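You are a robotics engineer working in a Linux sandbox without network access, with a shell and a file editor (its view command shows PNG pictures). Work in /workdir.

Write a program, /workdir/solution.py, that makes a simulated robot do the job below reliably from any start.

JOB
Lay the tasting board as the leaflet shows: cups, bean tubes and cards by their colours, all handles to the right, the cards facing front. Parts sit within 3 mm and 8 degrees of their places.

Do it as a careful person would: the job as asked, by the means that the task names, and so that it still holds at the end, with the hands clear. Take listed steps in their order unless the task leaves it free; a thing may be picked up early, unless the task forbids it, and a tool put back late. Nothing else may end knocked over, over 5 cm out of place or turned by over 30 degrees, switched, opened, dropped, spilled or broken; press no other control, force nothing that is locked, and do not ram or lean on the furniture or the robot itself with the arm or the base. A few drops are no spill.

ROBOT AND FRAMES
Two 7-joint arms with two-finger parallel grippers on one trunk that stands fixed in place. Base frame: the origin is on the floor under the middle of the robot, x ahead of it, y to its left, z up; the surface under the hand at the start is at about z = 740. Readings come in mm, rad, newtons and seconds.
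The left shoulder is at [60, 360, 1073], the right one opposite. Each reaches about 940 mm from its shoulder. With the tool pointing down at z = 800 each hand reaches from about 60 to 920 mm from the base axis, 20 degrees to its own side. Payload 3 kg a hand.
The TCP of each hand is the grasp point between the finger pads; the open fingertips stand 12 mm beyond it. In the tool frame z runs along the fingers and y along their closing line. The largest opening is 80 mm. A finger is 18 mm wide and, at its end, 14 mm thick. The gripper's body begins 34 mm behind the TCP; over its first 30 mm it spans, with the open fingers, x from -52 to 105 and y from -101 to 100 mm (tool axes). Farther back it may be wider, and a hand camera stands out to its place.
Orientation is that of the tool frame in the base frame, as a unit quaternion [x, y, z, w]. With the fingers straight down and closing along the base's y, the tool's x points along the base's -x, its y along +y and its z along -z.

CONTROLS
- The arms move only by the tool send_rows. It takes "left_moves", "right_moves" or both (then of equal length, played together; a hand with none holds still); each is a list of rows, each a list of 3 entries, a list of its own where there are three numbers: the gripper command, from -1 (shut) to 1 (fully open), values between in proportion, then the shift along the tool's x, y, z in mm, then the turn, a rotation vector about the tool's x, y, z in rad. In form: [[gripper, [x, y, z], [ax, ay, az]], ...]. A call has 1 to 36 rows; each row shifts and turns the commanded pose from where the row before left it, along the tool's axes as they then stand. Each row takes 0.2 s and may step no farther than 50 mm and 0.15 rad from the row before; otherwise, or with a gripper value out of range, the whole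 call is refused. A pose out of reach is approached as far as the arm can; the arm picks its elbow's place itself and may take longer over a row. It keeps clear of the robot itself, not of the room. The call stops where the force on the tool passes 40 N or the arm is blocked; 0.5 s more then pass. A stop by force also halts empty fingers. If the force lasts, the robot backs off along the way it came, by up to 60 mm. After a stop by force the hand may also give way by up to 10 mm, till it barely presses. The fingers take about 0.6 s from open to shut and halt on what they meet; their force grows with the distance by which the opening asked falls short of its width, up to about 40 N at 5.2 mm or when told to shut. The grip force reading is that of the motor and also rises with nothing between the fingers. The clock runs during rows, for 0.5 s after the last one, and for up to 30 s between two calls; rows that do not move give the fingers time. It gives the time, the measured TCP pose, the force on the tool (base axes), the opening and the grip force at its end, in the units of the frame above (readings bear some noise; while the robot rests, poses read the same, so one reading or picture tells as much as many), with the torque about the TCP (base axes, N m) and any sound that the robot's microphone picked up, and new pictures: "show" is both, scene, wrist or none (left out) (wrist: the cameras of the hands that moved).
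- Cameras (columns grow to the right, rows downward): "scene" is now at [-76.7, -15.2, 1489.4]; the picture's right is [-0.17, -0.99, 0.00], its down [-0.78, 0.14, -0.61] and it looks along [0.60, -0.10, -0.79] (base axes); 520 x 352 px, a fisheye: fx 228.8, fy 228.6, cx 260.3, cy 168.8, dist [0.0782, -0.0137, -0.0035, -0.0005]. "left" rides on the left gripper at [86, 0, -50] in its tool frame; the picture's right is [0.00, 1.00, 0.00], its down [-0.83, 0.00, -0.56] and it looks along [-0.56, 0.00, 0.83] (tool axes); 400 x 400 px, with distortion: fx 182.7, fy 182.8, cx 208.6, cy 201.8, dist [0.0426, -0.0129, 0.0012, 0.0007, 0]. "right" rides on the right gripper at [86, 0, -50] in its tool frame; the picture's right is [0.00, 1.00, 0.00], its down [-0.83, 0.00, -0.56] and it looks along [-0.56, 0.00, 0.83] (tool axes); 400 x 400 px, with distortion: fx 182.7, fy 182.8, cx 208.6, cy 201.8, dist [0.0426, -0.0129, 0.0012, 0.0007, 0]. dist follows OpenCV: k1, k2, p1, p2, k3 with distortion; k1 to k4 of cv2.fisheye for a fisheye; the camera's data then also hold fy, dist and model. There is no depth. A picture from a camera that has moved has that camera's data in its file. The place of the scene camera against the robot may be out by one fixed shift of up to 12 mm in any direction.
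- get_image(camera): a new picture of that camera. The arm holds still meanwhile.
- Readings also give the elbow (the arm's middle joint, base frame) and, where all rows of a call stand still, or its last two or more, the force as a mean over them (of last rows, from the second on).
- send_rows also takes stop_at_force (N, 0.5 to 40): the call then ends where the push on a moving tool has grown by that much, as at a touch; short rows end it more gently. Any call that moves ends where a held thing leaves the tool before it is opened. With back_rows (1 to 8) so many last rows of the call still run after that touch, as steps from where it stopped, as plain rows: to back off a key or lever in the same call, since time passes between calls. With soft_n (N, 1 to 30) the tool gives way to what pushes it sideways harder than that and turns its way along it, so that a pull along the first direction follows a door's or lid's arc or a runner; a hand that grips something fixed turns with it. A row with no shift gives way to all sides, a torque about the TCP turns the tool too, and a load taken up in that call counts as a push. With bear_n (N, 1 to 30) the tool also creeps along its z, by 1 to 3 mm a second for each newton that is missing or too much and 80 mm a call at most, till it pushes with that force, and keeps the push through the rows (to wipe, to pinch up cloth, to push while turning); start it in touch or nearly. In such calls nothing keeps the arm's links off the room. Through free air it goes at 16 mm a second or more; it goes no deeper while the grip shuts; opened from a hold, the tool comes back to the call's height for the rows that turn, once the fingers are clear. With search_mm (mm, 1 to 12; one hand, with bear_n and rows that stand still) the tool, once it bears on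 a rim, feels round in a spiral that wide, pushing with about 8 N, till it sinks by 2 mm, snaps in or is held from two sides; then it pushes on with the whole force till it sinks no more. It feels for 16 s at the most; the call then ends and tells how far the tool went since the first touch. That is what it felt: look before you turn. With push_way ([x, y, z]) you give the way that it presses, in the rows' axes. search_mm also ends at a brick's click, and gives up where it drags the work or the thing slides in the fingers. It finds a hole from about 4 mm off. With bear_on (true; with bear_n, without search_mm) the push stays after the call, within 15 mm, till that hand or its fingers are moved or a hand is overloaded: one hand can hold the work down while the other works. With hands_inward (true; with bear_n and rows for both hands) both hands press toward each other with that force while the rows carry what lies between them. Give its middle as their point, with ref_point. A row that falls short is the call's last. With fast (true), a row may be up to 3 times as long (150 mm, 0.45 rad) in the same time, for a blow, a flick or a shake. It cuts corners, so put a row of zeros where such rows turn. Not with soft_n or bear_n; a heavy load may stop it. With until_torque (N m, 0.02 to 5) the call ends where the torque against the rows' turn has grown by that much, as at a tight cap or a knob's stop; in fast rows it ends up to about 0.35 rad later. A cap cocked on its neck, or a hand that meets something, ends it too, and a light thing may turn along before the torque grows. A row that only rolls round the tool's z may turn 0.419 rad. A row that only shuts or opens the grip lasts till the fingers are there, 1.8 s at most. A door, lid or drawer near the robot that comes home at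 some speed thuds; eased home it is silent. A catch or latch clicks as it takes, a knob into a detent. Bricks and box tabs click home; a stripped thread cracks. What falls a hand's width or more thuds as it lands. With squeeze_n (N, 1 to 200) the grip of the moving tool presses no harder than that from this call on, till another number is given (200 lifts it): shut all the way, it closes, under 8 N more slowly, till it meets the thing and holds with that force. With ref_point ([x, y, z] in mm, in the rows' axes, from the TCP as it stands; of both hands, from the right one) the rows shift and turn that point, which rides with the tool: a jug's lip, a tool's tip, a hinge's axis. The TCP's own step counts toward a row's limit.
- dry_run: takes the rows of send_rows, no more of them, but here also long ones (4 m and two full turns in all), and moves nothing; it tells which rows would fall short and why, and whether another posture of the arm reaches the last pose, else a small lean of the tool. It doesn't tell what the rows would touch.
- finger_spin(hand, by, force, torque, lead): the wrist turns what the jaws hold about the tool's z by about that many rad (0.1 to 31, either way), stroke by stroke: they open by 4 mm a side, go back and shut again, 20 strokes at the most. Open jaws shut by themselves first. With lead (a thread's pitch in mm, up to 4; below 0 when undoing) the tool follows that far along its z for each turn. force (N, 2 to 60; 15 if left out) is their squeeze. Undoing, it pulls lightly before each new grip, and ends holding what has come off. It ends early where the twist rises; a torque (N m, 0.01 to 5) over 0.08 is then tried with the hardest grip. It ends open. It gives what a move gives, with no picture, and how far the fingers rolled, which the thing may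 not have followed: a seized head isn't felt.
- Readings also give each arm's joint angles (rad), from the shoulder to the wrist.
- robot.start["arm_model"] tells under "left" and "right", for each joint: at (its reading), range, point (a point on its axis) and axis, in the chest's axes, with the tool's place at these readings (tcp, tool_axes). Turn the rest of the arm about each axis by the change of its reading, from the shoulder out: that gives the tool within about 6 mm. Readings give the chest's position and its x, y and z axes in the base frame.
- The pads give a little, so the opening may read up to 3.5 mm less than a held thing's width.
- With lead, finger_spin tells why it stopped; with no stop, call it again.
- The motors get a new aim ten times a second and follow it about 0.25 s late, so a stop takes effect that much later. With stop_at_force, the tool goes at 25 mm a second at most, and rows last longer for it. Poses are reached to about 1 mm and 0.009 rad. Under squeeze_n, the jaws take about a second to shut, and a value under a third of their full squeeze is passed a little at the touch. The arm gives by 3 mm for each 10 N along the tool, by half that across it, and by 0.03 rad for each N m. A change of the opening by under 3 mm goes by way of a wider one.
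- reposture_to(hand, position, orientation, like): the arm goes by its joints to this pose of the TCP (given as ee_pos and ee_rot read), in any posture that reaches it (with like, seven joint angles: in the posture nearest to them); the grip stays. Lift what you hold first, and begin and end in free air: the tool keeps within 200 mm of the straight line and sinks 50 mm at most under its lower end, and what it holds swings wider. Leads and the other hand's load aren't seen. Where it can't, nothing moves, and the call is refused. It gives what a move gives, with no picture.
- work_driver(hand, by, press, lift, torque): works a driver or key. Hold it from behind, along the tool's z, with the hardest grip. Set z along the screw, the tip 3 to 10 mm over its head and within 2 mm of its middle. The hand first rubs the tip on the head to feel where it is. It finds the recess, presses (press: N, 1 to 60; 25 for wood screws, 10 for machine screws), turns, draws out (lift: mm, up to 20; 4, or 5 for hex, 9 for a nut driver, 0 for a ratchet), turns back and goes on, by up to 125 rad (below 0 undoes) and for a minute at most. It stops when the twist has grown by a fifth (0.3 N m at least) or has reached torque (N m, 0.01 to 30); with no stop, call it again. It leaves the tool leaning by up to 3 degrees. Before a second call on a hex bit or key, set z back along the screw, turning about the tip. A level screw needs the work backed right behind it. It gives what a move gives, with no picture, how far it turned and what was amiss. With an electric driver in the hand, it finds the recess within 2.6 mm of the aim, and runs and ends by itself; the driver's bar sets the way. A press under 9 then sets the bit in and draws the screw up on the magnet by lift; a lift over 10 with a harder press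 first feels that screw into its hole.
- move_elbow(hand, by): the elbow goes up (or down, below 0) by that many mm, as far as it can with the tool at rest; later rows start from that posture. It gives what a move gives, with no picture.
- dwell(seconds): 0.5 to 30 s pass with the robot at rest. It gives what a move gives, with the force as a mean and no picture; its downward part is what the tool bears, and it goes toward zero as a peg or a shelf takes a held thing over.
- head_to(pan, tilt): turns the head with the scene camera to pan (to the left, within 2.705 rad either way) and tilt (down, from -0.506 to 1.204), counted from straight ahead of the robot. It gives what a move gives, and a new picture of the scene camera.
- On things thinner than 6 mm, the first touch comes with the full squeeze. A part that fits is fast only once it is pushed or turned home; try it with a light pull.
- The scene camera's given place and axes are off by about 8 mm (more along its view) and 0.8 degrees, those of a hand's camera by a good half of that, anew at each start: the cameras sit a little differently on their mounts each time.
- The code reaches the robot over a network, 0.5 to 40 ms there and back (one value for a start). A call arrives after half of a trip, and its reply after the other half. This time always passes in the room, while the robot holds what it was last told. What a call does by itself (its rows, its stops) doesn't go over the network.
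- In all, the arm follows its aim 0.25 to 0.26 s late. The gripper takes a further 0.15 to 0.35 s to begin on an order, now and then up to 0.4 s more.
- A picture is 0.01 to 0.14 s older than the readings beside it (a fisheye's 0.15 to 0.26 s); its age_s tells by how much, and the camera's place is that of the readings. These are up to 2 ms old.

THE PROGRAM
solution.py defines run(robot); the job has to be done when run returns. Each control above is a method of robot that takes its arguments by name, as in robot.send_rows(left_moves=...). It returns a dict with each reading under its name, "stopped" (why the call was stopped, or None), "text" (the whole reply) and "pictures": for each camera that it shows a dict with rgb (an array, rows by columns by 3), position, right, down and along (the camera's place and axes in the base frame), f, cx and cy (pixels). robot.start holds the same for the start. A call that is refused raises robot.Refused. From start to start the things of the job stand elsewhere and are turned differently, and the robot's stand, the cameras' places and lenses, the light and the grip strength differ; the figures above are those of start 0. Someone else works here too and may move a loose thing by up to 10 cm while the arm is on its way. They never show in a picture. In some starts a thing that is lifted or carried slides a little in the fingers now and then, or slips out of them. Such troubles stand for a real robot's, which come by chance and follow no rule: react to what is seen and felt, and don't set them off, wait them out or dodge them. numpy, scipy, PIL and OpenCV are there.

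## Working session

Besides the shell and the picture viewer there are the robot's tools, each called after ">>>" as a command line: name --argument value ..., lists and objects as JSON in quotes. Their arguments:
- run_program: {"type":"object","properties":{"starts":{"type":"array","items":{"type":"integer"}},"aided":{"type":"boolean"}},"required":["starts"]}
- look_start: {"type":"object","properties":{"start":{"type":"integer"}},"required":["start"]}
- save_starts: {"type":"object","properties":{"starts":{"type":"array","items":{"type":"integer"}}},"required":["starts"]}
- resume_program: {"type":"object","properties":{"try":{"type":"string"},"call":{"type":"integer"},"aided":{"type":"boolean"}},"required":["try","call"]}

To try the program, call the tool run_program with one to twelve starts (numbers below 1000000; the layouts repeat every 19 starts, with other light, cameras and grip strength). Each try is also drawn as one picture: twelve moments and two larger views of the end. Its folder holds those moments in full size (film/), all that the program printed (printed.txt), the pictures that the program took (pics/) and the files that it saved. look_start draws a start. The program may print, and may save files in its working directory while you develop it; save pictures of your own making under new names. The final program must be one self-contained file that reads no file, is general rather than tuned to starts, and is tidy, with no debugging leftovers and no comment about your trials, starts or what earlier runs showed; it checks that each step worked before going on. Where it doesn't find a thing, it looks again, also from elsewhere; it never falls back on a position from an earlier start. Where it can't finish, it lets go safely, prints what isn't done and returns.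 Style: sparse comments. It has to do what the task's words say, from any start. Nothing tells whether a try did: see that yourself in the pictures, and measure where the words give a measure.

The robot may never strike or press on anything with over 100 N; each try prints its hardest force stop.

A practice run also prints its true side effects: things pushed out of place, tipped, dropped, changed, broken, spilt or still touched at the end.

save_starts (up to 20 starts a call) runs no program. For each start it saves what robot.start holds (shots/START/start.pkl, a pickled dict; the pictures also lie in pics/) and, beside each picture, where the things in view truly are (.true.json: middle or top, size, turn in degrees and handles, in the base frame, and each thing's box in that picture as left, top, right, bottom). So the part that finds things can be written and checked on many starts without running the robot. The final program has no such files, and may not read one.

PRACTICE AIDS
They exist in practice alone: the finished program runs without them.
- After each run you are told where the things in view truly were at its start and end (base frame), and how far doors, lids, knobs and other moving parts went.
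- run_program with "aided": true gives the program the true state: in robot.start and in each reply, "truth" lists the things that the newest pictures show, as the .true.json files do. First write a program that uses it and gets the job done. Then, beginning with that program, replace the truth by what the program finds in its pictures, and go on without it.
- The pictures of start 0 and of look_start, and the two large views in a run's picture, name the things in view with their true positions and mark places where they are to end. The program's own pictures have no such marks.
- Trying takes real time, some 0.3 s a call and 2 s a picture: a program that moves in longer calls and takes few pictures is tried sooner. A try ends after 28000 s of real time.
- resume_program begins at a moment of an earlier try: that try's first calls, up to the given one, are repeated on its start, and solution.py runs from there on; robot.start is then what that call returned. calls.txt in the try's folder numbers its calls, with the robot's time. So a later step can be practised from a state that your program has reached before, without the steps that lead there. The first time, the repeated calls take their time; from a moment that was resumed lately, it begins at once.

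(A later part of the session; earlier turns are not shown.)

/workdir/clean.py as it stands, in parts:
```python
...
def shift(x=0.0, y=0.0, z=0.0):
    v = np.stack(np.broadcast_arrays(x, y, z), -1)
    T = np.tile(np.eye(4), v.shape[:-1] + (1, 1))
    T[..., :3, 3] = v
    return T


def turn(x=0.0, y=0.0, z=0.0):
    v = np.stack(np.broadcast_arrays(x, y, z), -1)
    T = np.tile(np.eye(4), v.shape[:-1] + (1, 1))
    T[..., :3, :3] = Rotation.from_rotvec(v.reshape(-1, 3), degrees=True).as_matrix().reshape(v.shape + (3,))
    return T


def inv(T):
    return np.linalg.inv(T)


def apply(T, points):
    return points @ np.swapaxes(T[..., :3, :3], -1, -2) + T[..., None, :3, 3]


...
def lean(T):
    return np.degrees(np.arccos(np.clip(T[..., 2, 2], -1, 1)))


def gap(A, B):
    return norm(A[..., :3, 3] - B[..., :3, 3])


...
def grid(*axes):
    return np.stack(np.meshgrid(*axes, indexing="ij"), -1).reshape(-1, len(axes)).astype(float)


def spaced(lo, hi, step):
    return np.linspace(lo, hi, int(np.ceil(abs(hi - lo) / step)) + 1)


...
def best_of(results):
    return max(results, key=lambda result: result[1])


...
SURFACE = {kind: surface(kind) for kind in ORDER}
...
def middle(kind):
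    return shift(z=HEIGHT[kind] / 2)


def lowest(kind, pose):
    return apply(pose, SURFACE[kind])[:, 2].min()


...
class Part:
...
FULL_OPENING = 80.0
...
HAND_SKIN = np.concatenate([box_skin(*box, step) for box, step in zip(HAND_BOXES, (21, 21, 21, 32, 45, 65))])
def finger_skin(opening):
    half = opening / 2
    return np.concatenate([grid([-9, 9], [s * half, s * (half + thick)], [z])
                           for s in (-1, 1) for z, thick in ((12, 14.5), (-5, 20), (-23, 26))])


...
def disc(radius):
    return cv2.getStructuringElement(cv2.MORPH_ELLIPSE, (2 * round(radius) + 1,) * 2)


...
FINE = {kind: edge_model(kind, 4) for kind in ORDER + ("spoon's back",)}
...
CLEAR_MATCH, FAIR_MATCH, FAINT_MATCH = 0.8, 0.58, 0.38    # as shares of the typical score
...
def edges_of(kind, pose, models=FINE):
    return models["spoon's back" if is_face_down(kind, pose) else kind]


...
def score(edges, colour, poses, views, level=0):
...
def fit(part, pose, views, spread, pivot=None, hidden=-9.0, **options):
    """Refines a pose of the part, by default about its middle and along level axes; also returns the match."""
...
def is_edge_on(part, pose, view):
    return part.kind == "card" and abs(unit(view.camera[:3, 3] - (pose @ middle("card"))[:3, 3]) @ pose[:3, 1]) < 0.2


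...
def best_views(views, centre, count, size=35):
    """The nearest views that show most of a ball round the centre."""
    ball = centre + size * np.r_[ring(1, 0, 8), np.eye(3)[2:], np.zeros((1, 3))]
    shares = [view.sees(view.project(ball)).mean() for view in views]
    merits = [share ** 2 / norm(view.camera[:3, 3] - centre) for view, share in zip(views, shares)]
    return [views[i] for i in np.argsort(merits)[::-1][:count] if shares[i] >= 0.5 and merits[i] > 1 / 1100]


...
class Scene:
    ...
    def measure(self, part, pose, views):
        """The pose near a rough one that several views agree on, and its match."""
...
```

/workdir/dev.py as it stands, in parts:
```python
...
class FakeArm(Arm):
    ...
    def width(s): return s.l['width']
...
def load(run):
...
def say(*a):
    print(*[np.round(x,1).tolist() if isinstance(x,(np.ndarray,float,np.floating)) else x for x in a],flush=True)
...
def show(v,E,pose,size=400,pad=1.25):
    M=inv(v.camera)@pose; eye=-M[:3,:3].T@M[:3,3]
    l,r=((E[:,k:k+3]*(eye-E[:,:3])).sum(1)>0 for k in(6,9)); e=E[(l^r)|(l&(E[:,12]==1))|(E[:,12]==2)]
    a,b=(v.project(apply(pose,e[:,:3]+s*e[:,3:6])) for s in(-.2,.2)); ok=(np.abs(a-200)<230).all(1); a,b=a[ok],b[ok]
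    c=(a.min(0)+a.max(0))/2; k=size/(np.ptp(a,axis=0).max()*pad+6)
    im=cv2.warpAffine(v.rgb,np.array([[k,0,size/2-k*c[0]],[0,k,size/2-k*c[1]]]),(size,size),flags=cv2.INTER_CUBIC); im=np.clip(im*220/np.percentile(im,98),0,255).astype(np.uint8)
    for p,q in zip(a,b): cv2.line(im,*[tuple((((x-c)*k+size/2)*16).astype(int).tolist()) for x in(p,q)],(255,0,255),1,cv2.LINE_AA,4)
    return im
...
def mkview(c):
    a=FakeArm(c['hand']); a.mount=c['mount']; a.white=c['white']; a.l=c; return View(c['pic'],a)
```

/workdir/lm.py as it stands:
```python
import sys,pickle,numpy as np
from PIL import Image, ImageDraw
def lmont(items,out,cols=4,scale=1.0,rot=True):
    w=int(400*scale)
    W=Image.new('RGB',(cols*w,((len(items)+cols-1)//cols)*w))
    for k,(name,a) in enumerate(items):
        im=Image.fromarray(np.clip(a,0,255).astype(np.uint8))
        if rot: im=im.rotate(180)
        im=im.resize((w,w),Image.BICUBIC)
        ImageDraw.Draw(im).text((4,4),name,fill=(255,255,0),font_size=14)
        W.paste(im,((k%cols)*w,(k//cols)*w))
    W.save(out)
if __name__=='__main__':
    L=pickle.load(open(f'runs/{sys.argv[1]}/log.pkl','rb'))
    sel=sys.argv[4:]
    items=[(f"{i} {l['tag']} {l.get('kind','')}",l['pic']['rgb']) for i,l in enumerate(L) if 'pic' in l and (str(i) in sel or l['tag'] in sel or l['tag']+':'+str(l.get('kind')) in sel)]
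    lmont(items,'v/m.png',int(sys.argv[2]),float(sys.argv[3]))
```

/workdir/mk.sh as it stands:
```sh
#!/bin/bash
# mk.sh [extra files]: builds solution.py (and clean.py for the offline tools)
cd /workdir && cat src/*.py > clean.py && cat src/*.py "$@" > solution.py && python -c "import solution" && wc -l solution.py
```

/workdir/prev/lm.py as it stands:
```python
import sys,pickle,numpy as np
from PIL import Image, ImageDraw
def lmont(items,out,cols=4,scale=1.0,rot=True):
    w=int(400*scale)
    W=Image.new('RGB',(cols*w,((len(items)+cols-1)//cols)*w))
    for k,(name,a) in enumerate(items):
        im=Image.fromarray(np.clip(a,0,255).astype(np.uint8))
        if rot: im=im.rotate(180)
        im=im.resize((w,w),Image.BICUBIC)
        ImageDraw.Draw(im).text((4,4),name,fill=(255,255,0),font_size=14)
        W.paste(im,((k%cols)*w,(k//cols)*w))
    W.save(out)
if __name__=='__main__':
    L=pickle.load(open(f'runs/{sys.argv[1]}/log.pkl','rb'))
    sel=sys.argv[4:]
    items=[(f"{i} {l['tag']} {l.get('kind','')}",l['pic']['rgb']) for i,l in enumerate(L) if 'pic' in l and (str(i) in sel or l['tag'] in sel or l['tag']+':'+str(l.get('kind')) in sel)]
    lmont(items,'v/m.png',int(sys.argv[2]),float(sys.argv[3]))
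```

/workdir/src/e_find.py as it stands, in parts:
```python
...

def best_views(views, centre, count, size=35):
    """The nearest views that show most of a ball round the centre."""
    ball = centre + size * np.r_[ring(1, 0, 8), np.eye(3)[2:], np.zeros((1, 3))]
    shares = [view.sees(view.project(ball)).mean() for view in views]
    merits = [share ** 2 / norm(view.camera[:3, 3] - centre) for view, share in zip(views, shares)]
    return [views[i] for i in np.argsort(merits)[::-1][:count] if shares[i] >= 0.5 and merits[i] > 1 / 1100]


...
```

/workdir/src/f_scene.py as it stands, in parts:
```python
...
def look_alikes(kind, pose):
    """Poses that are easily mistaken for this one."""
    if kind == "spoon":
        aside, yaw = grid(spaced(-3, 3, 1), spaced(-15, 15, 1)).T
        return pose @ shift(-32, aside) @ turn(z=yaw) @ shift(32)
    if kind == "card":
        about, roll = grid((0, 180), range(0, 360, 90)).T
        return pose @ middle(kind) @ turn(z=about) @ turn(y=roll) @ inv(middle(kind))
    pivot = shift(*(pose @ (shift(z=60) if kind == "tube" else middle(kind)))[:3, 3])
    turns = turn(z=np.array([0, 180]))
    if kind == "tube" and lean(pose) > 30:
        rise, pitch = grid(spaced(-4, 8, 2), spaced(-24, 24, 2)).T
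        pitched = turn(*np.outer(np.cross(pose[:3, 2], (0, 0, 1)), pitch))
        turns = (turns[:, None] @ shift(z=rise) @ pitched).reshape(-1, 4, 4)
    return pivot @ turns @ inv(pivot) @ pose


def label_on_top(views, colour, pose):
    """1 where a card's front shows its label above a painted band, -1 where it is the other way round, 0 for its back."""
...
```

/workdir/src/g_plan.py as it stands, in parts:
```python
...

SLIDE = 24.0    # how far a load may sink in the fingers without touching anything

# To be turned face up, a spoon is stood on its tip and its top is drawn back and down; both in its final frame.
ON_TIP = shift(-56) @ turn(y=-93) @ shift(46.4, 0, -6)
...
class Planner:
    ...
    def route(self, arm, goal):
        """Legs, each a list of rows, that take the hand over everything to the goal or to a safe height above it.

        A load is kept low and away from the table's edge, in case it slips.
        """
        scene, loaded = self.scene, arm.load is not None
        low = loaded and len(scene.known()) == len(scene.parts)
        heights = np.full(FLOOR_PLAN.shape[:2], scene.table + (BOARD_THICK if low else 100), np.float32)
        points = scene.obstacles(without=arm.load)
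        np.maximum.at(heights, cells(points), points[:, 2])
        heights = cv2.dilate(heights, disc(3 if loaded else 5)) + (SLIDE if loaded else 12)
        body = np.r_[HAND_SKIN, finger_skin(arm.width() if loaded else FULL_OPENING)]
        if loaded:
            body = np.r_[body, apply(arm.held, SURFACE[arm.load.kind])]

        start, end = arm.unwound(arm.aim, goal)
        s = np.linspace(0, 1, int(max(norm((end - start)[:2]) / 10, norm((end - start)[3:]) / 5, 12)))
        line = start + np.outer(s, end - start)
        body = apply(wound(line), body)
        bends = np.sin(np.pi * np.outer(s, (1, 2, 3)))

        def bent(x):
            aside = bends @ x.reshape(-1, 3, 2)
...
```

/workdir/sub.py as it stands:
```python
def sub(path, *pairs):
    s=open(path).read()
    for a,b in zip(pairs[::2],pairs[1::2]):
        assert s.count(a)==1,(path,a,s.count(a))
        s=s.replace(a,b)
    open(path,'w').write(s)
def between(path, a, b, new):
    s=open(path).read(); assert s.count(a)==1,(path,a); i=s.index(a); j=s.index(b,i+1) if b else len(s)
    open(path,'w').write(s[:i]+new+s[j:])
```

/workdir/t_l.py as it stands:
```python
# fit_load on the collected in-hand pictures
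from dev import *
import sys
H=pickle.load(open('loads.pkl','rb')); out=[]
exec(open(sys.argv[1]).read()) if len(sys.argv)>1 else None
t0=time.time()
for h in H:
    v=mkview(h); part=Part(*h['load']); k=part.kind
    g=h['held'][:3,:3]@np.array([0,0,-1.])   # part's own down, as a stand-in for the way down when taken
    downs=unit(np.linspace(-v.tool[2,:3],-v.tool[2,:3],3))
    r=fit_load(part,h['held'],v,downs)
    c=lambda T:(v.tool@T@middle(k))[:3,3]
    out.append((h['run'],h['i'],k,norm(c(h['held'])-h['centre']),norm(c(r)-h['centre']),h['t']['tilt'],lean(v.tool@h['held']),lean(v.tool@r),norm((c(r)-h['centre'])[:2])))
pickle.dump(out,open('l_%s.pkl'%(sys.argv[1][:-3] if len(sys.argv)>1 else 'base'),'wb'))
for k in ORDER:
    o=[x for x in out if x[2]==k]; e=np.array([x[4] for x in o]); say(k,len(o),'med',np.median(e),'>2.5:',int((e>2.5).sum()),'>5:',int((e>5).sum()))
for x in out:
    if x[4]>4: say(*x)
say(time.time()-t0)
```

```bash
cd /workdir && export OMP_NUM_THREADS=1 && cat > t_a.py <<'E'
from dev import *
H=pickle.load(open('loads.pkl','rb')); ims=[]
for h in H:
    if (h['run'],h['i']) in (('042_start105',99),('036_start70',74),('036_start70',75),('032_start39',57)):
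        v=mkview(h); part=Part(*h['load']); k=part.kind
        pads=v.tool@shift(z=3); T0=v.tool@h['held']
        best=[]
        X=grid(spaced(-10,10,2),spaced(0,32,2),spaced(-44,44,4))
        d=-v.tool[2,:3]; side=np.cross([0,1,0],d)
        tries=pads@turn(y=X[:,2])@shift(*(np.outer(X[:,1],d)+np.outer(X[:,0],side)).T)@shift(z=-3)@h['held']
        s=score(FINE[k],part.paint,tries,[v],2); o=np.argsort(-s)[:5]
        say(h['run'],h['i'],h['t'],'tilt tool',180-lean(v.tool),'w',v.width)
        for i in o:
            P,m=fit(part,tries[i],[v],(1.2,0.5,1.2,0,2,0),pads,levels=(2,1,1,0,0),prior=0.015)
            say('  ',X[i],s[i]*100,m*100,'err',(P@middle(k))[:3,3]-h['centre'],lean(P))
        P,m=fit(part,tries[o[0]],[v],(1.2,0.5,1.2,0,2,0),pads,levels=(2,1,1,0,0),prior=0.015)
        ims.append(np.vstack([show(v,FINE[k],T0,360,1.8),show(v,FINE[k],P,360,1.8)]))
cv2.imwrite('v/m.png',np.hstack(ims)[...,::-1])
E
python t_a.py
```

```text
032_start39 57 {'name': 'blue bean tube', 'centre': [581.0, -91.0, 807.0], 'size': [22.0, 22.0, 86.0], 'yaw': -63.0, 'tilt': 5, 'foot_top_z': [763.0, 851.0]} tilt tool 0.1 w 17.8
   [-4.0, 30.0, 0.0] 20.5 29.1 err [8.7, 7.7, -6.3] 0.8
   [-6.0, 32.0, 0.0] 18.5 23.3 err [10.2, 8.6, -7.7] 0.4
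   [-6.0, 32.0, 4.0] 18.2 26.0 err [6.7, 6.4, -8.7] 4.5
   [-8.0, 32.0, 4.0] 17.7 26.4 err [7.2, 6.8, -9.3] 5.2
   [0.0, 28.0, -4.0] 17.4 28.2 err [8.5, 7.3, -4.5] 4.5
036_start70 74 {'name': 'small water glass', 'centre': [494.0, 173.0, 807.0], 'size': [47.0, 46.0, 72.0], 'yaw': -174.0, 'tilt': 1, 'foot_top_z': [770.0, 844.0]} tilt tool 0.1 w 45.6
   [-2.0, 18.0, -4.0] 16.2 66.4 err [2.6, -3.1, -1.9] 3.4
   [4.0, 16.0, 4.0] 15.8 72.1 err [-4.8, 2.9, 0.0] 3.7
   [-4.0, 20.0, -4.0] 14.6 61.0 err [3.5, -4.2, -4.1] 2.3
   [-2.0, 20.0, -4.0] 14.3 63.0 err [3.0, -3.7, -2.5] 3.4
   [-8.0, 26.0, 16.0] 14.3 31.8 err [-3.4, 2.1, -10.4] 15.0
036_start70 75 {'name': 'small water glass', 'centre': [493.0, 173.0, 810.0], 'size': [47.0, 46.0, 72.0], 'yaw': -174.0, 'tilt': 2, 'foot_top_z': [773.0, 847.0]} tilt tool 0.1 w 45.6
   [-2.0, 18.0, -4.0] 16.6 66.4 err [3.1, -3.1, -1.4] 3.1
   [-2.0, 20.0, 8.0] 15.7 80.3 err [-1.7, 1.8, -3.9] 6.5
   [-4.0, 22.0, 8.0] 15.3 74.9 err [-1.0, 1.4, -5.2] 7.1
   [4.0, 14.0, 4.0] 15.2 65.3 err [-5.7, 3.6, 3.4] 4.3
   [6.0, 12.0, 4.0] 15.1 61.1 err [-6.1, 3.9, 4.1] 3.9
042_start105 99 {'name': 'small water glass', 'centre': [627.0, -86.0, 803.0], 'size': [47.0, 46.0, 72.0], 'yaw': 9.0, 'tilt': 22, 'foot_top_z': [757.0, 849.0]} tilt tool 0.7 w 45.0
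   [6.0, 22.0, 20.0] 32.8 111.6 err [-1.3, 0.1, 1.9] 21.4
   [4.0, 24.0, 20.0] 25.9 111.2 err [-1.2, 0.0, 1.7] 21.5
   [4.0, 18.0, 24.0] 24.3 63.2 err [-1.0, -0.0, 7.9] 24.7
   [-6.0, 20.0, 32.0] 24.1 80.1 err [1.5, -1.9, 2.9] 31.2
   [4.0, 24.0, 24.0] 23.6 110.3 err [-1.2, -0.0, 1.7] 21.6
```

View /workdir/v/m.png

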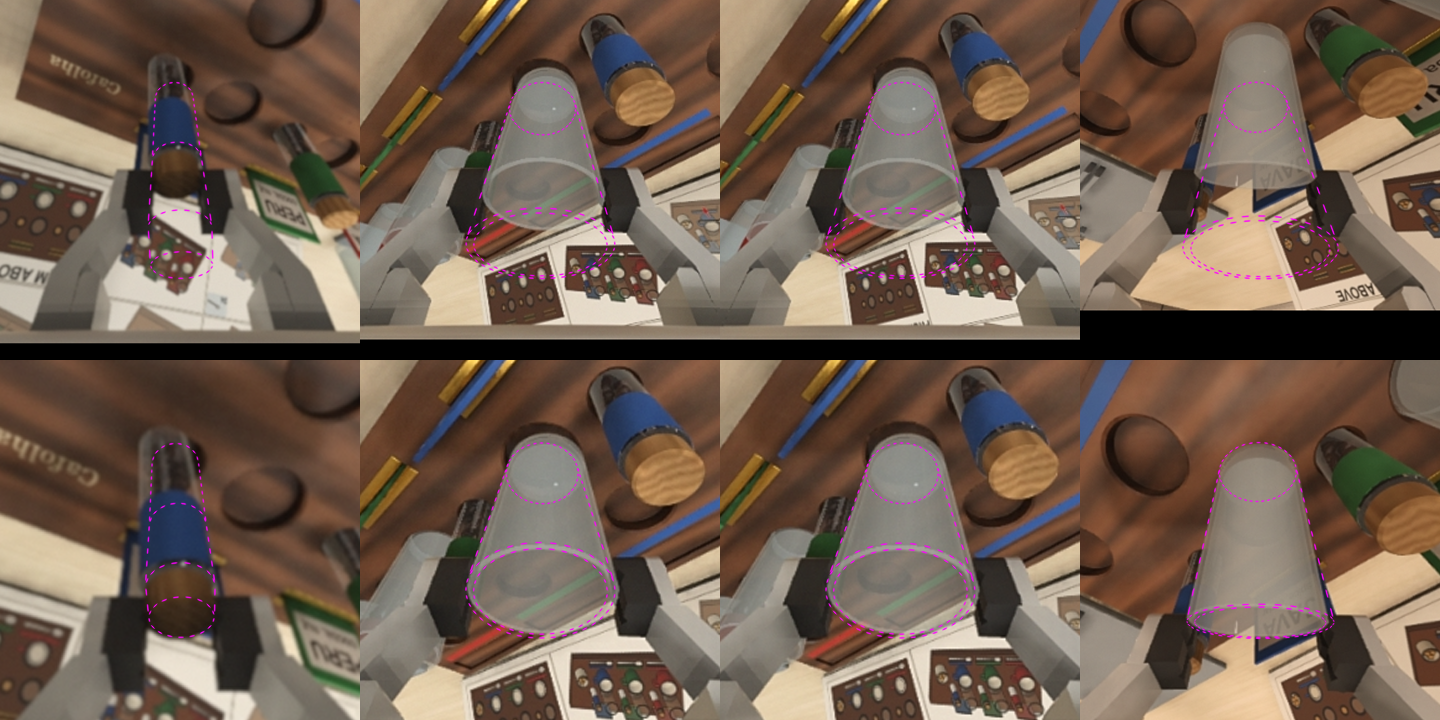

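```bash
cd /workdir && export OMP_NUM_THREADS=1 && cat > fa.py <<'E'
def fit_load(part, held, view, downs):
    if is_edge_on(part, view.tool @ held, view):
        return held
    pads, edges = view.tool @ shift(z=3), edges_of(part.kind, view.tool @ held)
    pose, match = fit(part, view.tool @ held, [view], (0.7, 0.5, 0.5, 0, 1, 0), pads, levels=(1, 1, 0, 0), prior=0.02)
    if match <= CLEAR_MATCH:
        pose = view.tool @ held
    slides = np.unique(np.outer(spaced(0, 3 if part.kind == "spoon" else 30, 1.5), downs).reshape(-1, 3).round(), axis=0)
    LOGM.append([match])
    for asides, swings, needed in (([0], spaced(-24, 24, 2), FAINT_MATCH), (spaced(-8, 8, 4), spaced(-44, 44, 4), CLEAR_MATCH)):
        moves = turn(y=swings)[:, None, None] @ shift(np.array(asides))[:, None] @ shift(*slides.T)
        tries = pads @ moves.reshape(-1, 4, 4) @ shift(z=-3) @ held
        values = score(edges, part.paint, tries, [view], 2)
        slid, better = best_of(fit(part, T, [view], (0.8, 0.5, 1, 0, 1.5, 0), pads, levels=(2, 1, 1, 0, 0), prior=0.015) for T in tries[np.argsort(-values)[:KK]])
        LOGM[-1].append(better)
        if better > max(match + 0.15, needed):
            pose, match = slid, better
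        if match > FAIR_MATCH: break
    return inv(view.tool) @ pose
LOGM=[]; KK=4
import atexit; atexit.register(lambda: pickle.dump(LOGM,open('logm.pkl','wb')))
E
python t_l.py fa.py; python - <<'E'
from dev import *
A=pickle.load(open('l_base.pkl','rb'));B=pickle.load(open('l_fa.pkl','rb'))
for a,b in zip(A,B):
    if abs(a[8]-b[8])>0.7: say(a[:3],'nom',a[3],'old',a[4],a[8],a[7],'new',b[4],b[8],b[7],'tilt',a[5])
E
```

```text
card 78 med 0.9 >2.5: 1 >5: 0
tube 19 med 0.9 >2.5: 3 >5: 1
glass 53 med 1.3 >2.5: 10 >5: 6
dish 33 med 1.5 >2.5: 7 >5: 2
cup 55 med 1.4 >2.5: 16 >5: 11
spoon 115 med 1.2 >2.5: 8 >5: 0
026_start32 84 dish 2.5 5.2 5 0.2 8.1 1.3
026_start32 87 dish 3.4 6.6 5 0.2 7.0 2.1
032_start39 57 tube 24.7 24.7 5 0.2 0.2 7.4
032_start39 58 tube 21.8 4.2 5 1.1 6.0 2.7
036_start69 102 glass 2.8 5.8 6 0.5 1.2 0.9
036_start69 103 glass 2.3 5.5 6 0.3 2.6 0.8
036_start70 74 glass 15.9 4.7 1 0.0 5.2 4.0
036_start70 75 glass 16.5 4.2 2 0.0 5.7 3.5
036_start70 76 glass 5.1 5.1 7 0.5 0.5 2.1
036_start70 77 glass 4.6 4.6 6 0.3 0.3 1.8
036_start74 146 cup 4.7 4.7 8 0.2 0.2 3.3
036_start74 147 cup 5.1 5.1 8 0.2 0.2 3.8
036_start74 148 cup 5.6 5.6 10 0.2 0.2 4.2
036_start74 149 cup 5.7 5.7 11 0.4 0.4 4.0
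036_start74 152 cup 6.4 6.4 10 0.3 0.3 4.4
036_start74 153 cup 5.5 5.5 10 0.4 0.4 3.8
036_start76 382 cup 7.3 7.6 77 78.7 77.5 3.3
036_start76 383 cup 8.0 8.0 78 78.7 78.7 4.0
036_start76 384 cup 6.7 6.7 79 78.6 78.6 3.1
036_start76 385 cup 7.4 7.4 79 78.5 78.5 4.0
036_start79 319 cup 5.0 5.0 74 78.1 78.1 1.8
036_start79 341 cup 5.5 5.5 75 78.5 78.5 2.4
036_start79 355 cup 7.0 7.3 71 78.3 78.0 2.5
042_start105 105 glass 32.5 32.5 46 0.1 0.1 30.4
042_start105 106 glass 33.4 33.4 49 0.1 0.1 31.7
042_start105 107 glass 34.2 34.2 50 0.0 0.0 32.6
100.0
('026_start30', 137, 'spoon') nom 3.8 old 4.4 3.1 8.0 new 3.4 2.3 8.2 tilt 174
('031_start32', 97, 'dish') nom 3.9 old 4.7 2.9 11.1 new 2.2 2.0 7.2 tilt 7
('031_start33', 44, 'spoon') nom 1.8 old 3.0 2.0 12.6 new 3.4 2.9 11.9 tilt 179
('032_start34', 157, 'spoon') nom 3.1 old 3.1 3.1 5.7 new 1.9 1.6 6.6 tilt 6
('032_start39', 58, 'tube') nom 21.8 old 7.8 4.6 8.1 new 4.2 2.7 6.0 tilt 5
('032_start41', 53, 'tube') nom 24.7 old 1.7 1.6 3.9 new 2.3 2.3 3.4 tilt 1
('035_start58', 105, 'cup') nom 1.1 old 1.1 0.9 0.3 new 2.4 2.4 8.6 tilt 1
('036_start69', 60, 'card') nom 1.5 old 1.5 1.2 0.2 new 3.0 2.9 2.5 tilt 90
('036_start69', 61, 'card') nom 1.4 old 1.4 0.7 0.4 new 2.3 2.3 2.5 tilt 90
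('036_start69', 103, 'glass') nom 2.3 old 2.3 0.1 0.3 new 5.5 0.8 2.6 tilt 6
('036_start70', 74, 'glass') nom 15.9 old 15.9 0.9 0.0 new 4.7 4.0 5.2 tilt 1
('036_start70', 75, 'glass') nom 16.5 old 4.7 2.3 6.4 new 4.2 3.5 5.7 tilt 2
('036_start74', 150, 'cup') nom 5.9 old 5.9 4.2 0.2 new 2.9 2.9 15.0 tilt 10
('036_start74', 151, 'cup') nom 6.4 old 6.4 4.5 0.1 new 3.1 3.1 14.3 tilt 10
('036_start74', 154, 'cup') nom 6.0 old 2.3 2.1 18.6 new 3.5 3.3 16.6 tilt 10
('042_start105', 99, 'glass') nom 27.6 old 27.6 18.4 0.4 new 1.1 1.0 23.0 tilt 22
('042_start105', 100, 'glass') nom 27.9 old 27.9 19.9 0.4 new 1.0 0.9 24.7 tilt 24
('042_start105', 101, 'glass') nom 28.9 old 28.9 22.4 0.0 new 1.8 0.8 28.2 tilt 29
('042_start105', 102, 'glass') nom 29.5 old 29.5 24.0 0.0 new 2.1 1.6 32.2 tilt 31
('042_start105', 103, 'glass') nom 30.5 old 30.5 26.3 0.0 new 1.2 1.2 32.8 tilt 37
('042_start105', 104, 'glass') nom 31.1 old 31.1 27.7 0.1 new 1.4 0.7 33.3 tilt 39
```

```bash
cd /workdir && export OMP_NUM_THREADS=1 && cat > fa.py <<'E'
def fit_load(part, held, view, downs):
    pose = view.tool @ held
    if is_edge_on(part, pose, view):
        return held
    pads = view.tool @ shift(z=3)
    slides = np.unique(np.outer(spaced(0, 3 if part.kind == "spoon" else 30, 1), downs).reshape(-1, 3).round(), axis=0)
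    match=-1; LOGM.append([])
    for reach, swing, aside, needed in STAGES:
        moves = turn(y=spaced(-swing, swing, 2 + aside / 4))[:, None, None] @ shift(spaced(-aside, aside, 4))[:, None] @ shift(*(slides.T * reach)[:, :None if reach else 1])
        tries = pads @ moves.reshape(-1, 4, 4) @ shift(z=-3) @ held
        best = tries[score(edges_of(part.kind, pose), part.paint, tries, [view], 2 if swing else 1).argmax()]
        found, better = fit(part, best, [view], (0.7, 0.5, 0.5+0.5*reach, 0, 1.5 if swing else 1, 0), pads, levels=(2, 1, 1, 0, 0)[not swing:], prior=0.02)
        LOGM[-1].append(better)
        if better > max(match + 0.15, needed):
            pose = found
        match=max(match,better) if pose is found or not reach else match
    return inv(view.tool) @ pose
STAGES=((0,0,0,CLEAR_MATCH),(1,0,0,FAINT_MATCH),(1,24,0,FAINT_MATCH),(1,44,8,CLEAR_MATCH))
LOGM=[]; KK=4
import atexit; atexit.register(lambda: pickle.dump(LOGM,open('logm.pkl','wb')))
E
cat > t_c.py <<'E'
from dev import *
A=pickle.load(open('l_base.pkl','rb'));B=pickle.load(open('l_fa.pkl','rb'))
for a,b in zip(A,B):
    if abs(a[8]-b[8])>0.7 or abs(a[4]-b[4])>1.5: say(a[:3],'nom',a[3],'old',a[4],a[8],a[7],'new',b[4],b[8],b[7],'tilt',a[5])
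E
python t_l.py fa.py | head -6; python t_c.py
```

```text
card 78 med 0.9 >2.5: 0 >5: 0
tube 19 med 0.9 >2.5: 3 >5: 1
glass 53 med 1.4 >2.5: 12 >5: 6
dish 33 med 1.5 >2.5: 8 >5: 3
cup 55 med 1.4 >2.5: 16 >5: 14
spoon 115 med 1.2 >2.5: 10 >5: 0
('025_start29', 98, 'spoon') nom 1.2 old 1.3 1.3 6.0 new 1.2 0.6 6.0 tilt 6
('025_start42', 102, 'dish') nom 2.9 old 1.8 0.9 11.9 new 3.4 1.8 2.8 tilt 4
('025_start42', 122, 'spoon') nom 0.3 old 0.3 0.3 6.2 new 4.6 4.0 6.2 tilt 6
('026_start35', 88, 'spoon') nom 0.8 old 0.8 0.8 6.1 new 3.6 3.4 6.2 tilt 6
('031_start33', 44, 'spoon') nom 1.8 old 3.0 2.0 12.6 new 3.3 2.8 11.8 tilt 179
('032_start34', 157, 'spoon') nom 3.1 old 3.1 3.1 5.7 new 1.9 1.6 6.6 tilt 6
('032_start39', 58, 'tube') nom 21.8 old 7.8 4.6 8.1 new 4.4 2.8 6.1 tilt 5
('032_start41', 53, 'tube') nom 24.7 old 1.7 1.6 3.9 new 0.6 0.5 0.3 tilt 1
('035_start58', 117, 'spoon') nom 1.0 old 0.3 0.3 6.2 new 4.1 3.6 6.1 tilt 6
('036_start69', 101, 'glass') nom 2.5 old 2.5 0.8 0.1 new 4.8 1.0 0.7 tilt 6
('036_start69', 102, 'glass') nom 2.8 old 2.8 0.8 0.5 new 5.7 0.9 1.0 tilt 6
('036_start69', 103, 'glass') nom 2.3 old 2.3 0.1 0.3 new 4.9 0.3 0.8 tilt 6
('036_start70', 74, 'glass') nom 15.9 old 15.9 0.9 0.0 new 4.9 3.9 5.6 tilt 1
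('036_start70', 75, 'glass') nom 16.5 old 4.7 2.3 6.4 new 4.2 3.5 5.7 tilt 2
('036_start74', 154, 'cup') nom 6.0 old 2.3 2.1 18.6 new 6.4 2.6 0.1 tilt 10
('036_start84', 264, 'dish') nom 3.6 old 3.6 3.3 0.2 new 21.2 19.9 31.1 tilt 7
('042_start105', 99, 'glass') nom 27.6 old 27.6 18.4 0.4 new 2.2 1.2 21.4 tilt 22
('042_start105', 100, 'glass') nom 27.9 old 27.9 19.9 0.4 new 1.4 0.6 23.9 tilt 24
('042_start105', 101, 'glass') nom 28.9 old 28.9 22.4 0.0 new 2.7 1.5 31.5 tilt 29
('042_start105', 102, 'glass') nom 29.5 old 29.5 24.0 0.0 new 2.1 1.6 32.3 tilt 31
('042_start105', 103, 'glass') nom 30.5 old 30.5 26.3 0.0 new 1.2 1.2 32.8 tilt 37Traceback (most recent call last):
  File "/workdir/t_l.py", line 18, in <module>
    if x[4]>4: say(*x)
               ~~~^^^^
  File "/workdir/dev.py", line 38, in say
    print(*[np.round(x,1).tolist() if isinstance(x,(np.ndarray,float,np.floating)) else x for x in a],flush=True)
    ~~~~~^^^^^^^^^^^^^^^^^^^^^^^^^^^^^^^^^^^^^^^^^^^^^^^^^^^^^^^^^^^^^^^^^^^^^^^^^^^^^^^^^^^^^^^^^^^^^^^^^^^^^^^^
BrokenPipeError: [Errno 32] Broken pipe
Exception ignored on flushing sys.stdout:
BrokenPipeError: [Errno 32] Broken pipe
```

```bash
cd /workdir && export OMP_NUM_THREADS=1 && cat > e1.py <<'E'
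from sub import *
between('src/e_find.py','    slides = np.unique(np.outer(spaced(0, 3 if','def best_views','''    slides = np.unique(np.outer(spaced(0, 3 if part.kind == "spoon" else 30, 1.5), downs).reshape(-1, 3).round(), axis=0)
    swung = shift(*slides.T)[:, None] @ turn(y=spaced(-24, 24, 2))
    knocked = turn(y=spaced(-44, 44, 4))[:, None, None] @ shift(spaced(-8, 8, 4))[:, None] @ shift(*slides.T)
    for moves, needed in ((swung, FAINT_MATCH), (knocked, CLEAR_MATCH))[:1 + (match < FAINT_MATCH)]:
        tries = pads @ moves.reshape(-1, 4, 4) @ shift(z=-3) @ held
        best = tries[score(edges_of(part.kind, pose), part.paint, tries, [view], 2).argmax()]
        slid, better = fit(part, best, [view], (0.8, 0.5, 1, 0, 1.5, 0), pads, levels=(2, 1, 1, 0, 0), prior=0.015)
        if better > max(match + 0.15, needed):
            return inv(view.tool) @ slid
    return inv(view.tool) @ pose if match > CLEAR_MATCH else held


''')
E
python e1.py && ./mk.sh && echo "" > fa.py && python t_l.py fa.py > o.txt; head -6 o.txt; python t_c.py
```

```text
1944 solution.py
card 78 med 0.9 >2.5: 0 >5: 0
tube 19 med 0.9 >2.5: 3 >5: 2
glass 53 med 1.3 >2.5: 13 >5: 7
dish 33 med 1.5 >2.5: 7 >5: 2
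cup 55 med 1.3 >2.5: 15 >5: 13
spoon 115 med 1.2 >2.5: 7 >5: 0
('032_start34', 157, 'spoon') nom 3.1 old 3.1 3.1 5.7 new 1.9 1.6 6.6 tilt 6
('042_start105', 100, 'glass') nom 27.9 old 27.9 19.9 0.4 new 3.4 2.3 31.5 tilt 24
('042_start105', 101, 'glass') nom 28.9 old 28.9 22.4 0.0 new 2.7 1.5 31.5 tilt 29
('042_start105', 102, 'glass') nom 29.5 old 29.5 24.0 0.0 new 1.1 0.9 28.3 tilt 31
('042_start105', 103, 'glass') nom 30.5 old 30.5 26.3 0.0 new 1.2 1.2 32.8 tilt 37
```

```bash
cd /workdir && export OMP_NUM_THREADS=1 && sed -i 's/turn(y=spaced(-44, 44, 4))\[:, None, None\] @ shift(spaced(-8, 8, 4))/turn(y=spaced(-45, 45, 3))[:, None, None] @ shift(spaced(-8, 8, 2))/' src/e_find.py && ./mk.sh && python t_l.py fa.py > o.txt; head -6 o.txt; tail -1 o.txt; python t_c.py
```

```text
1944 solution.py
card 78 med 0.9 >2.5: 0 >5: 0
tube 19 med 0.9 >2.5: 3 >5: 2
glass 53 med 1.3 >2.5: 11 >5: 5
dish 33 med 1.5 >2.5: 7 >5: 2
cup 55 med 1.3 >2.5: 15 >5: 13
spoon 115 med 1.2 >2.5: 7 >5: 0
51.8
('032_start34', 157, 'spoon') nom 3.1 old 3.1 3.1 5.7 new 1.8 1.6 6.5 tilt 6
('042_start105', 99, 'glass') nom 27.6 old 27.6 18.4 0.4 new 3.6 2.0 30.4 tilt 22
('042_start105', 100, 'glass') nom 27.9 old 27.9 19.9 0.4 new 1.0 0.8 24.3 tilt 24
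('042_start105', 101, 'glass') nom 28.9 old 28.9 22.4 0.0 new 2.6 1.7 32.2 tilt 29
('042_start105', 102, 'glass') nom 29.5 old 29.5 24.0 0.0 new 2.1 1.6 32.4 tilt 31
('042_start105', 103, 'glass') nom 30.5 old 30.5 26.3 0.0 new 1.2 1.2 32.9 tilt 37
('042_start105', 104, 'glass') nom 31.1 old 31.1 27.7 0.1 new 1.4 0.7 33.4 tilt 39
```

```bash
cd /workdir && export OMP_NUM_THREADS=1 && cat > e1.py <<'E'
from sub import *
sub('src/g_plan.py','''SLIDE = 24.0    # how far a load may sink in the fingers without touching anything

''','','''        heights = cv2.dilate(heights, disc(3 if loaded else 5)) + (SLIDE if loaded else 12)
        body = np.r_[HAND_SKIN, finger_skin(arm.width() if loaded else FULL_OPENING)]
        if loaded:
            body = np.r_[body, apply(arm.held, SURFACE[arm.load.kind])]
''','''        body, margin = np.r_[HAND_SKIN, finger_skin(arm.width() if loaded else FULL_OPENING)], 12
        if loaded:
            load = apply(arm.held, SURFACE[arm.load.kind])
            may_sink = ((load - (0, 0, 12)) @ arm.aim[2, :3]).max()
            body, margin = np.r_[body, load], np.clip(may_sink + 5, 24, 36)
        heights = cv2.dilate(heights, disc(3 if loaded else 5)) + margin
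''','''A load is kept low and away from the table's edge, in case it slips.''','''A load is kept low and away from the table's edge in case it slips, with room for it to sink in the fingers.''')
E
python e1.py && ./mk.sh && python t_a.py > /dev/null; cat > t_a.py <<'E'
from dev import *
G=[g for g in pickle.load(open('glasses.pkl','rb')) if lean(g['T'])>30]; part=Part('glass'); rng=np.random.default_rng(0)
exec(open('fa.py').read())
for g in G:
    sc=Scene(); sc.board=g['board']; vs=list(map(mkview,g['views'])); T=g['T']; c=(T@middle('glass'))[:3,3]; sc.open[:]=True; sc.bare[:]=g['run']!='042_start105'
    out=[]; t=time.time()
    for k in range(8):
        P,m=sc.measure(part,shift(*c)@shift(*rng.uniform(-3,3,2))@turn(z=rng.uniform(-6,6))@shift(*-c)@T,vs); out.append(f"{m*100:.0f}:{gap(P,T):.0f}")
    say(g['run'],g['close'],*out,int(time.time()-t))
E
python t_a.py
```

```text
1944 solution.py
026_start25 False 99:0 99:0 99:0 99:0 98:0 99:0 99:0 99:0 4
032_start44 False 90:0 90:0 90:0 90:0 90:0 90:0 90:0 90:0 5
036_start69 False 127:0 127:0 127:0 127:0 127:0 127:0 127:0 127:0 4
042_start105 False 61:0 61:0 61:0 61:0 61:0 61:0 61:0 61:0 4
042_start105 True 57:0 57:0 57:0 57:0 10:2 39:4 57:0 57:0 3
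042_start105 False 71:0 71:0 42:5 71:0 42:5 71:0 42:5 42:5 2
042_start105 False 46:5 46:5 51:1 46:5 46:5 51:1 46:5 51:1 4
042_start107 False 121:0 121:0 121:0 121:0 121:0 121:0 121:0 121:0 4
```

```bash
cd /workdir && export OMP_NUM_THREADS=1 && cat > e1.py <<'E'
from sub import *
sub('src/f_scene.py','''        turns = (turns[:, None] @ shift(z=rise) @ pitched).reshape(-1, 4, 4)
''','''        turns = (turns[:, None] @ shift(z=rise) @ pitched).reshape(-1, 4, 4)
    if kind == "glass" and lean(pose) > 30:
        x, y, yaw = grid(spaced(-8, 8, 1.6), spaced(-8, 8, 1.6), spaced(-9, 9, 3)).T
        turns = (turns[:, None] @ shift(x, y) @ turn(z=yaw)).reshape(-1, 4, 4)
''')
E
python e1.py && ./mk.sh && python t_a.py; cat > t_b.py <<'E'
from dev import *
G=[g for g in pickle.load(open('glasses.pkl','rb')) if lean(g['T'])>30]
rows=[]
for g in (G[4],G[6],G[0]):
    vs=list(map(mkview,g['views']))[:5]
    rows.append(np.hstack([show(v,FINE['glass'],g['T'],280,1.5) for v in vs]))
cv2.imwrite('v/m.png',np.vstack(rows)[...,::-1])
E
python t_b.py
```

```text
1947 solution.py
026_start25 False 99:0 99:0 99:0 99:0 98:0 99:0 99:0 99:0 7
032_start44 False 90:0 90:0 90:0 90:0 90:0 90:0 90:0 90:0 7
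036_start69 False 127:0 127:0 127:0 127:0 127:0 127:0 127:0 127:0 6
042_start105 False 61:0 61:0 61:0 61:0 61:0 61:0 61:0 61:0 6
042_start105 True 57:0 57:0 57:0 57:0 10:2 39:4 57:0 57:0 5
042_start105 False 71:0 71:0 71:0 71:0 42:5 71:0 42:5 42:5 4
042_start105 False 46:5 46:5 46:5 46:5 46:5 51:1 46:5 51:1 6
042_start107 False 121:0 121:0 121:0 121:0 121:0 121:0 121:0 121:0 6
```

View /workdir/v/m.png

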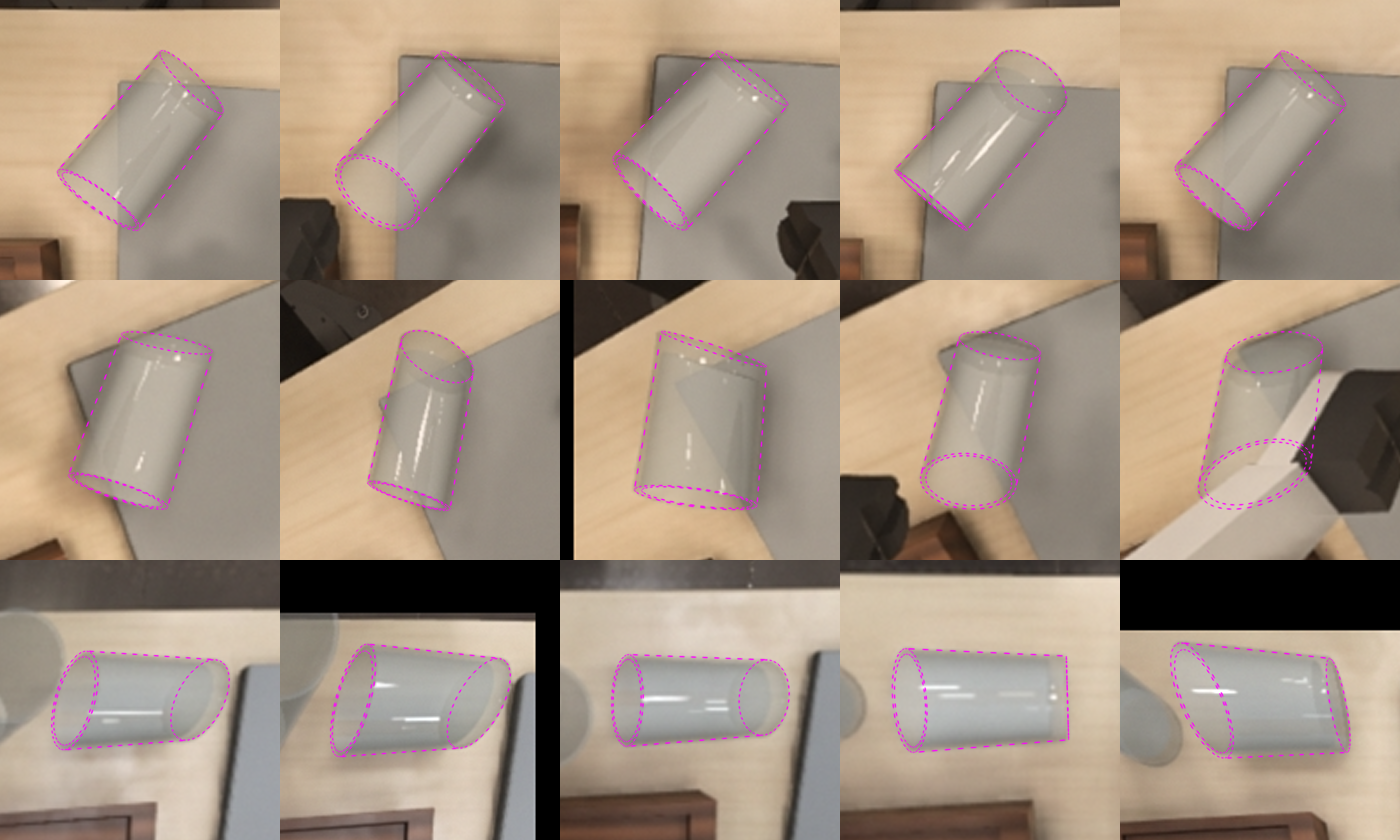

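```bash
cd /workdir && export OMP_NUM_THREADS=1 && cat > t_b.py <<'E'
from dev import *
G=[g for g in pickle.load(open('glasses.pkl','rb')) if lean(g['T'])>30]; part=Part('glass')
for g in G[3:7]:
    sc=Scene(); sc.board=g['board']; vs=best_views(list(map(mkview,g['views'])),g['T'][:3,3],6); T=g['T']; c=(T@middle('glass'))[:3,3]
    say('true lean',lean(T),'low',lowest('glass',T)-sc.table,[int(score(FINE['glass'],None,T[None],vs,l)[0]*100) for l in range(3)])
    rng=np.random.default_rng(0)
    for k in range(8):
        P,m=sc.measure(part,shift(*c)@shift(*rng.uniform(-3,3,2))@turn(z=rng.uniform(-6,6))@shift(*-c)@T,vs)
        if gap(P,T)>2: say('   ',m*100,(inv(T@middle('glass'))@P@middle('glass'))[:3,3],lean(inv(T)@P),lowest('glass',P)-sc.table,[int(score(FINE['glass'],None,P[None],vs,l)[0]*100) for l in range(3)])
E
python t_b.py
```

```text
true lean 87.1 low 8.0 [21, 19, 18]
    44.9 [0.0, -4.7, 0.5] 0.6 8.0 [17, 17, 18]
true lean 87.1 low 8.0 [21, 17, 13]
    39.3 [0.0, -4.2, 0.4] 0.9 8.0 [14, 16, 17]
true lean 87.1 low 8.0 [26, 20, 16]
    42.2 [-0.0, 4.6, -0.2] 0.3 8.0 [16, 16, 19]
true lean 87.1 low 8.0 [15, 15, 13]
    46.4 [-0.0, 4.8, -0.3] 0.4 8.0 [17, 18, 18]
    45.8 [-0.0, 4.6, -0.3] 0.2 8.0 [17, 17, 17]
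    46.4 [-0.0, 4.8, -0.3] 0.4 8.0 [17, 18, 18]
    46.2 [-0.0, 4.8, -0.3] 0.4 8.0 [17, 18, 18]
    3.3 [-1.3, 2.9, -0.6] 0.2 9.2 [1, 5, 12]
    46.3 [-0.0, 4.8, -0.3] 0.4 8.0 [17, 18, 18]
```

```bash
cd /workdir && grep -E "search glass|measure .* glass" runs/042_start105/trace.txt | tail -32 | cut -c1-200; echo; cat runs/0{3[2-9],4*}_*/trace.txt 2>/dev/null | grep -E "  measure" | awk '{print}' | wc -l
```

```text
  search glass [(60, 1179, -182, 776, 94), (50, 625, -123, 774, 87)] 30 s
  measure 185 glass 0 [1178.9, -182.3, 776.3] d [0.0, 0.0]
  measure 190 glass 9 [623.4, -122.5, 773.4] d [1.1, 1.8]
  measure 224 glass 81 [639.4, 116.3, 754.4] d [0.4, 0.0]
  measure 224 glass 89 [639.9, 9.2, 754.4] d [0.6, 0.0]
  search glass [(38, 533, -301, 760, 87)] 12 s
  measure 229 glass 18 [532.3, -300.1, 759.6] d [1.5, 3.7]
  measure 255 glass 101 [640.0, 116.0, 754.4] d [0.7, 0.0]
  search glass [] 60 s
  measure 281 glass 98 [639.5, 116.1, 754.4] d [0.5, 0.0]
  measure 281 glass 84 [640.3, 8.9, 754.4] d [0.5, 0.0]
  search glass [(61, 1176, -185, 778, 96), (57, 642, -98, 764, 0), (50, 428, 246, 768, 87)] 61 s
  measure 286 glass 0 [1176.3, -184.8, 778.1] d [0.0, 0.0]
  measure 291 glass 18 [640.3, -100.6, 765.4] d [3.6, 0.0]
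  measure 296 glass 29 [425.3, 239.4, 759.6] d [10.3, 0.4]
  measure 301 glass 93 [639.6, 116.8, 754.4] d [0.7, 0.0]
  measure 301 glass 91 [640.1, 9.7, 754.4] d [0.8, 0.0]
  search glass [] 7 s
  measure 307 glass 96 [639.5, 116.1, 754.4] d [0.7, 0.0]
  measure 307 glass 91 [640.0, 9.1, 754.4] d [0.6, 0.0]
  search glass [] 12 s
  measure 333 glass 96 [640.1, 116.1, 754.4] d [0.6, 0.0]
  search glass [] 53 s
  measure 359 glass 96 [639.4, 115.9, 754.4] d [0.7, 0.0]
  measure 359 glass 88 [639.9, 8.6, 754.4] d [0.6, 0.0]
  search glass [(68, 642, -98, 763, 0), (63, 1188, -181, 773, 94), (47, 428, 246, 768, 87)] 60 s
  measure 364 glass 20 [640.6, -100.8, 764.3] d [3.4, 0.0]
  measure 369 glass 0 [1188.3, -180.5, 773.0] d [0.0, 0.0]
  measure 374 glass 25 [426.6, 244.5, 767.6] d [0.4, 3.4]
  measure 380 glass 92 [639.4, 116.3, 754.4] d [0.5, 0.0]
  measure 380 glass 97 [639.8, 9.3, 754.4] d [0.8, 0.0]
  search glass [] 10 s

3093
```

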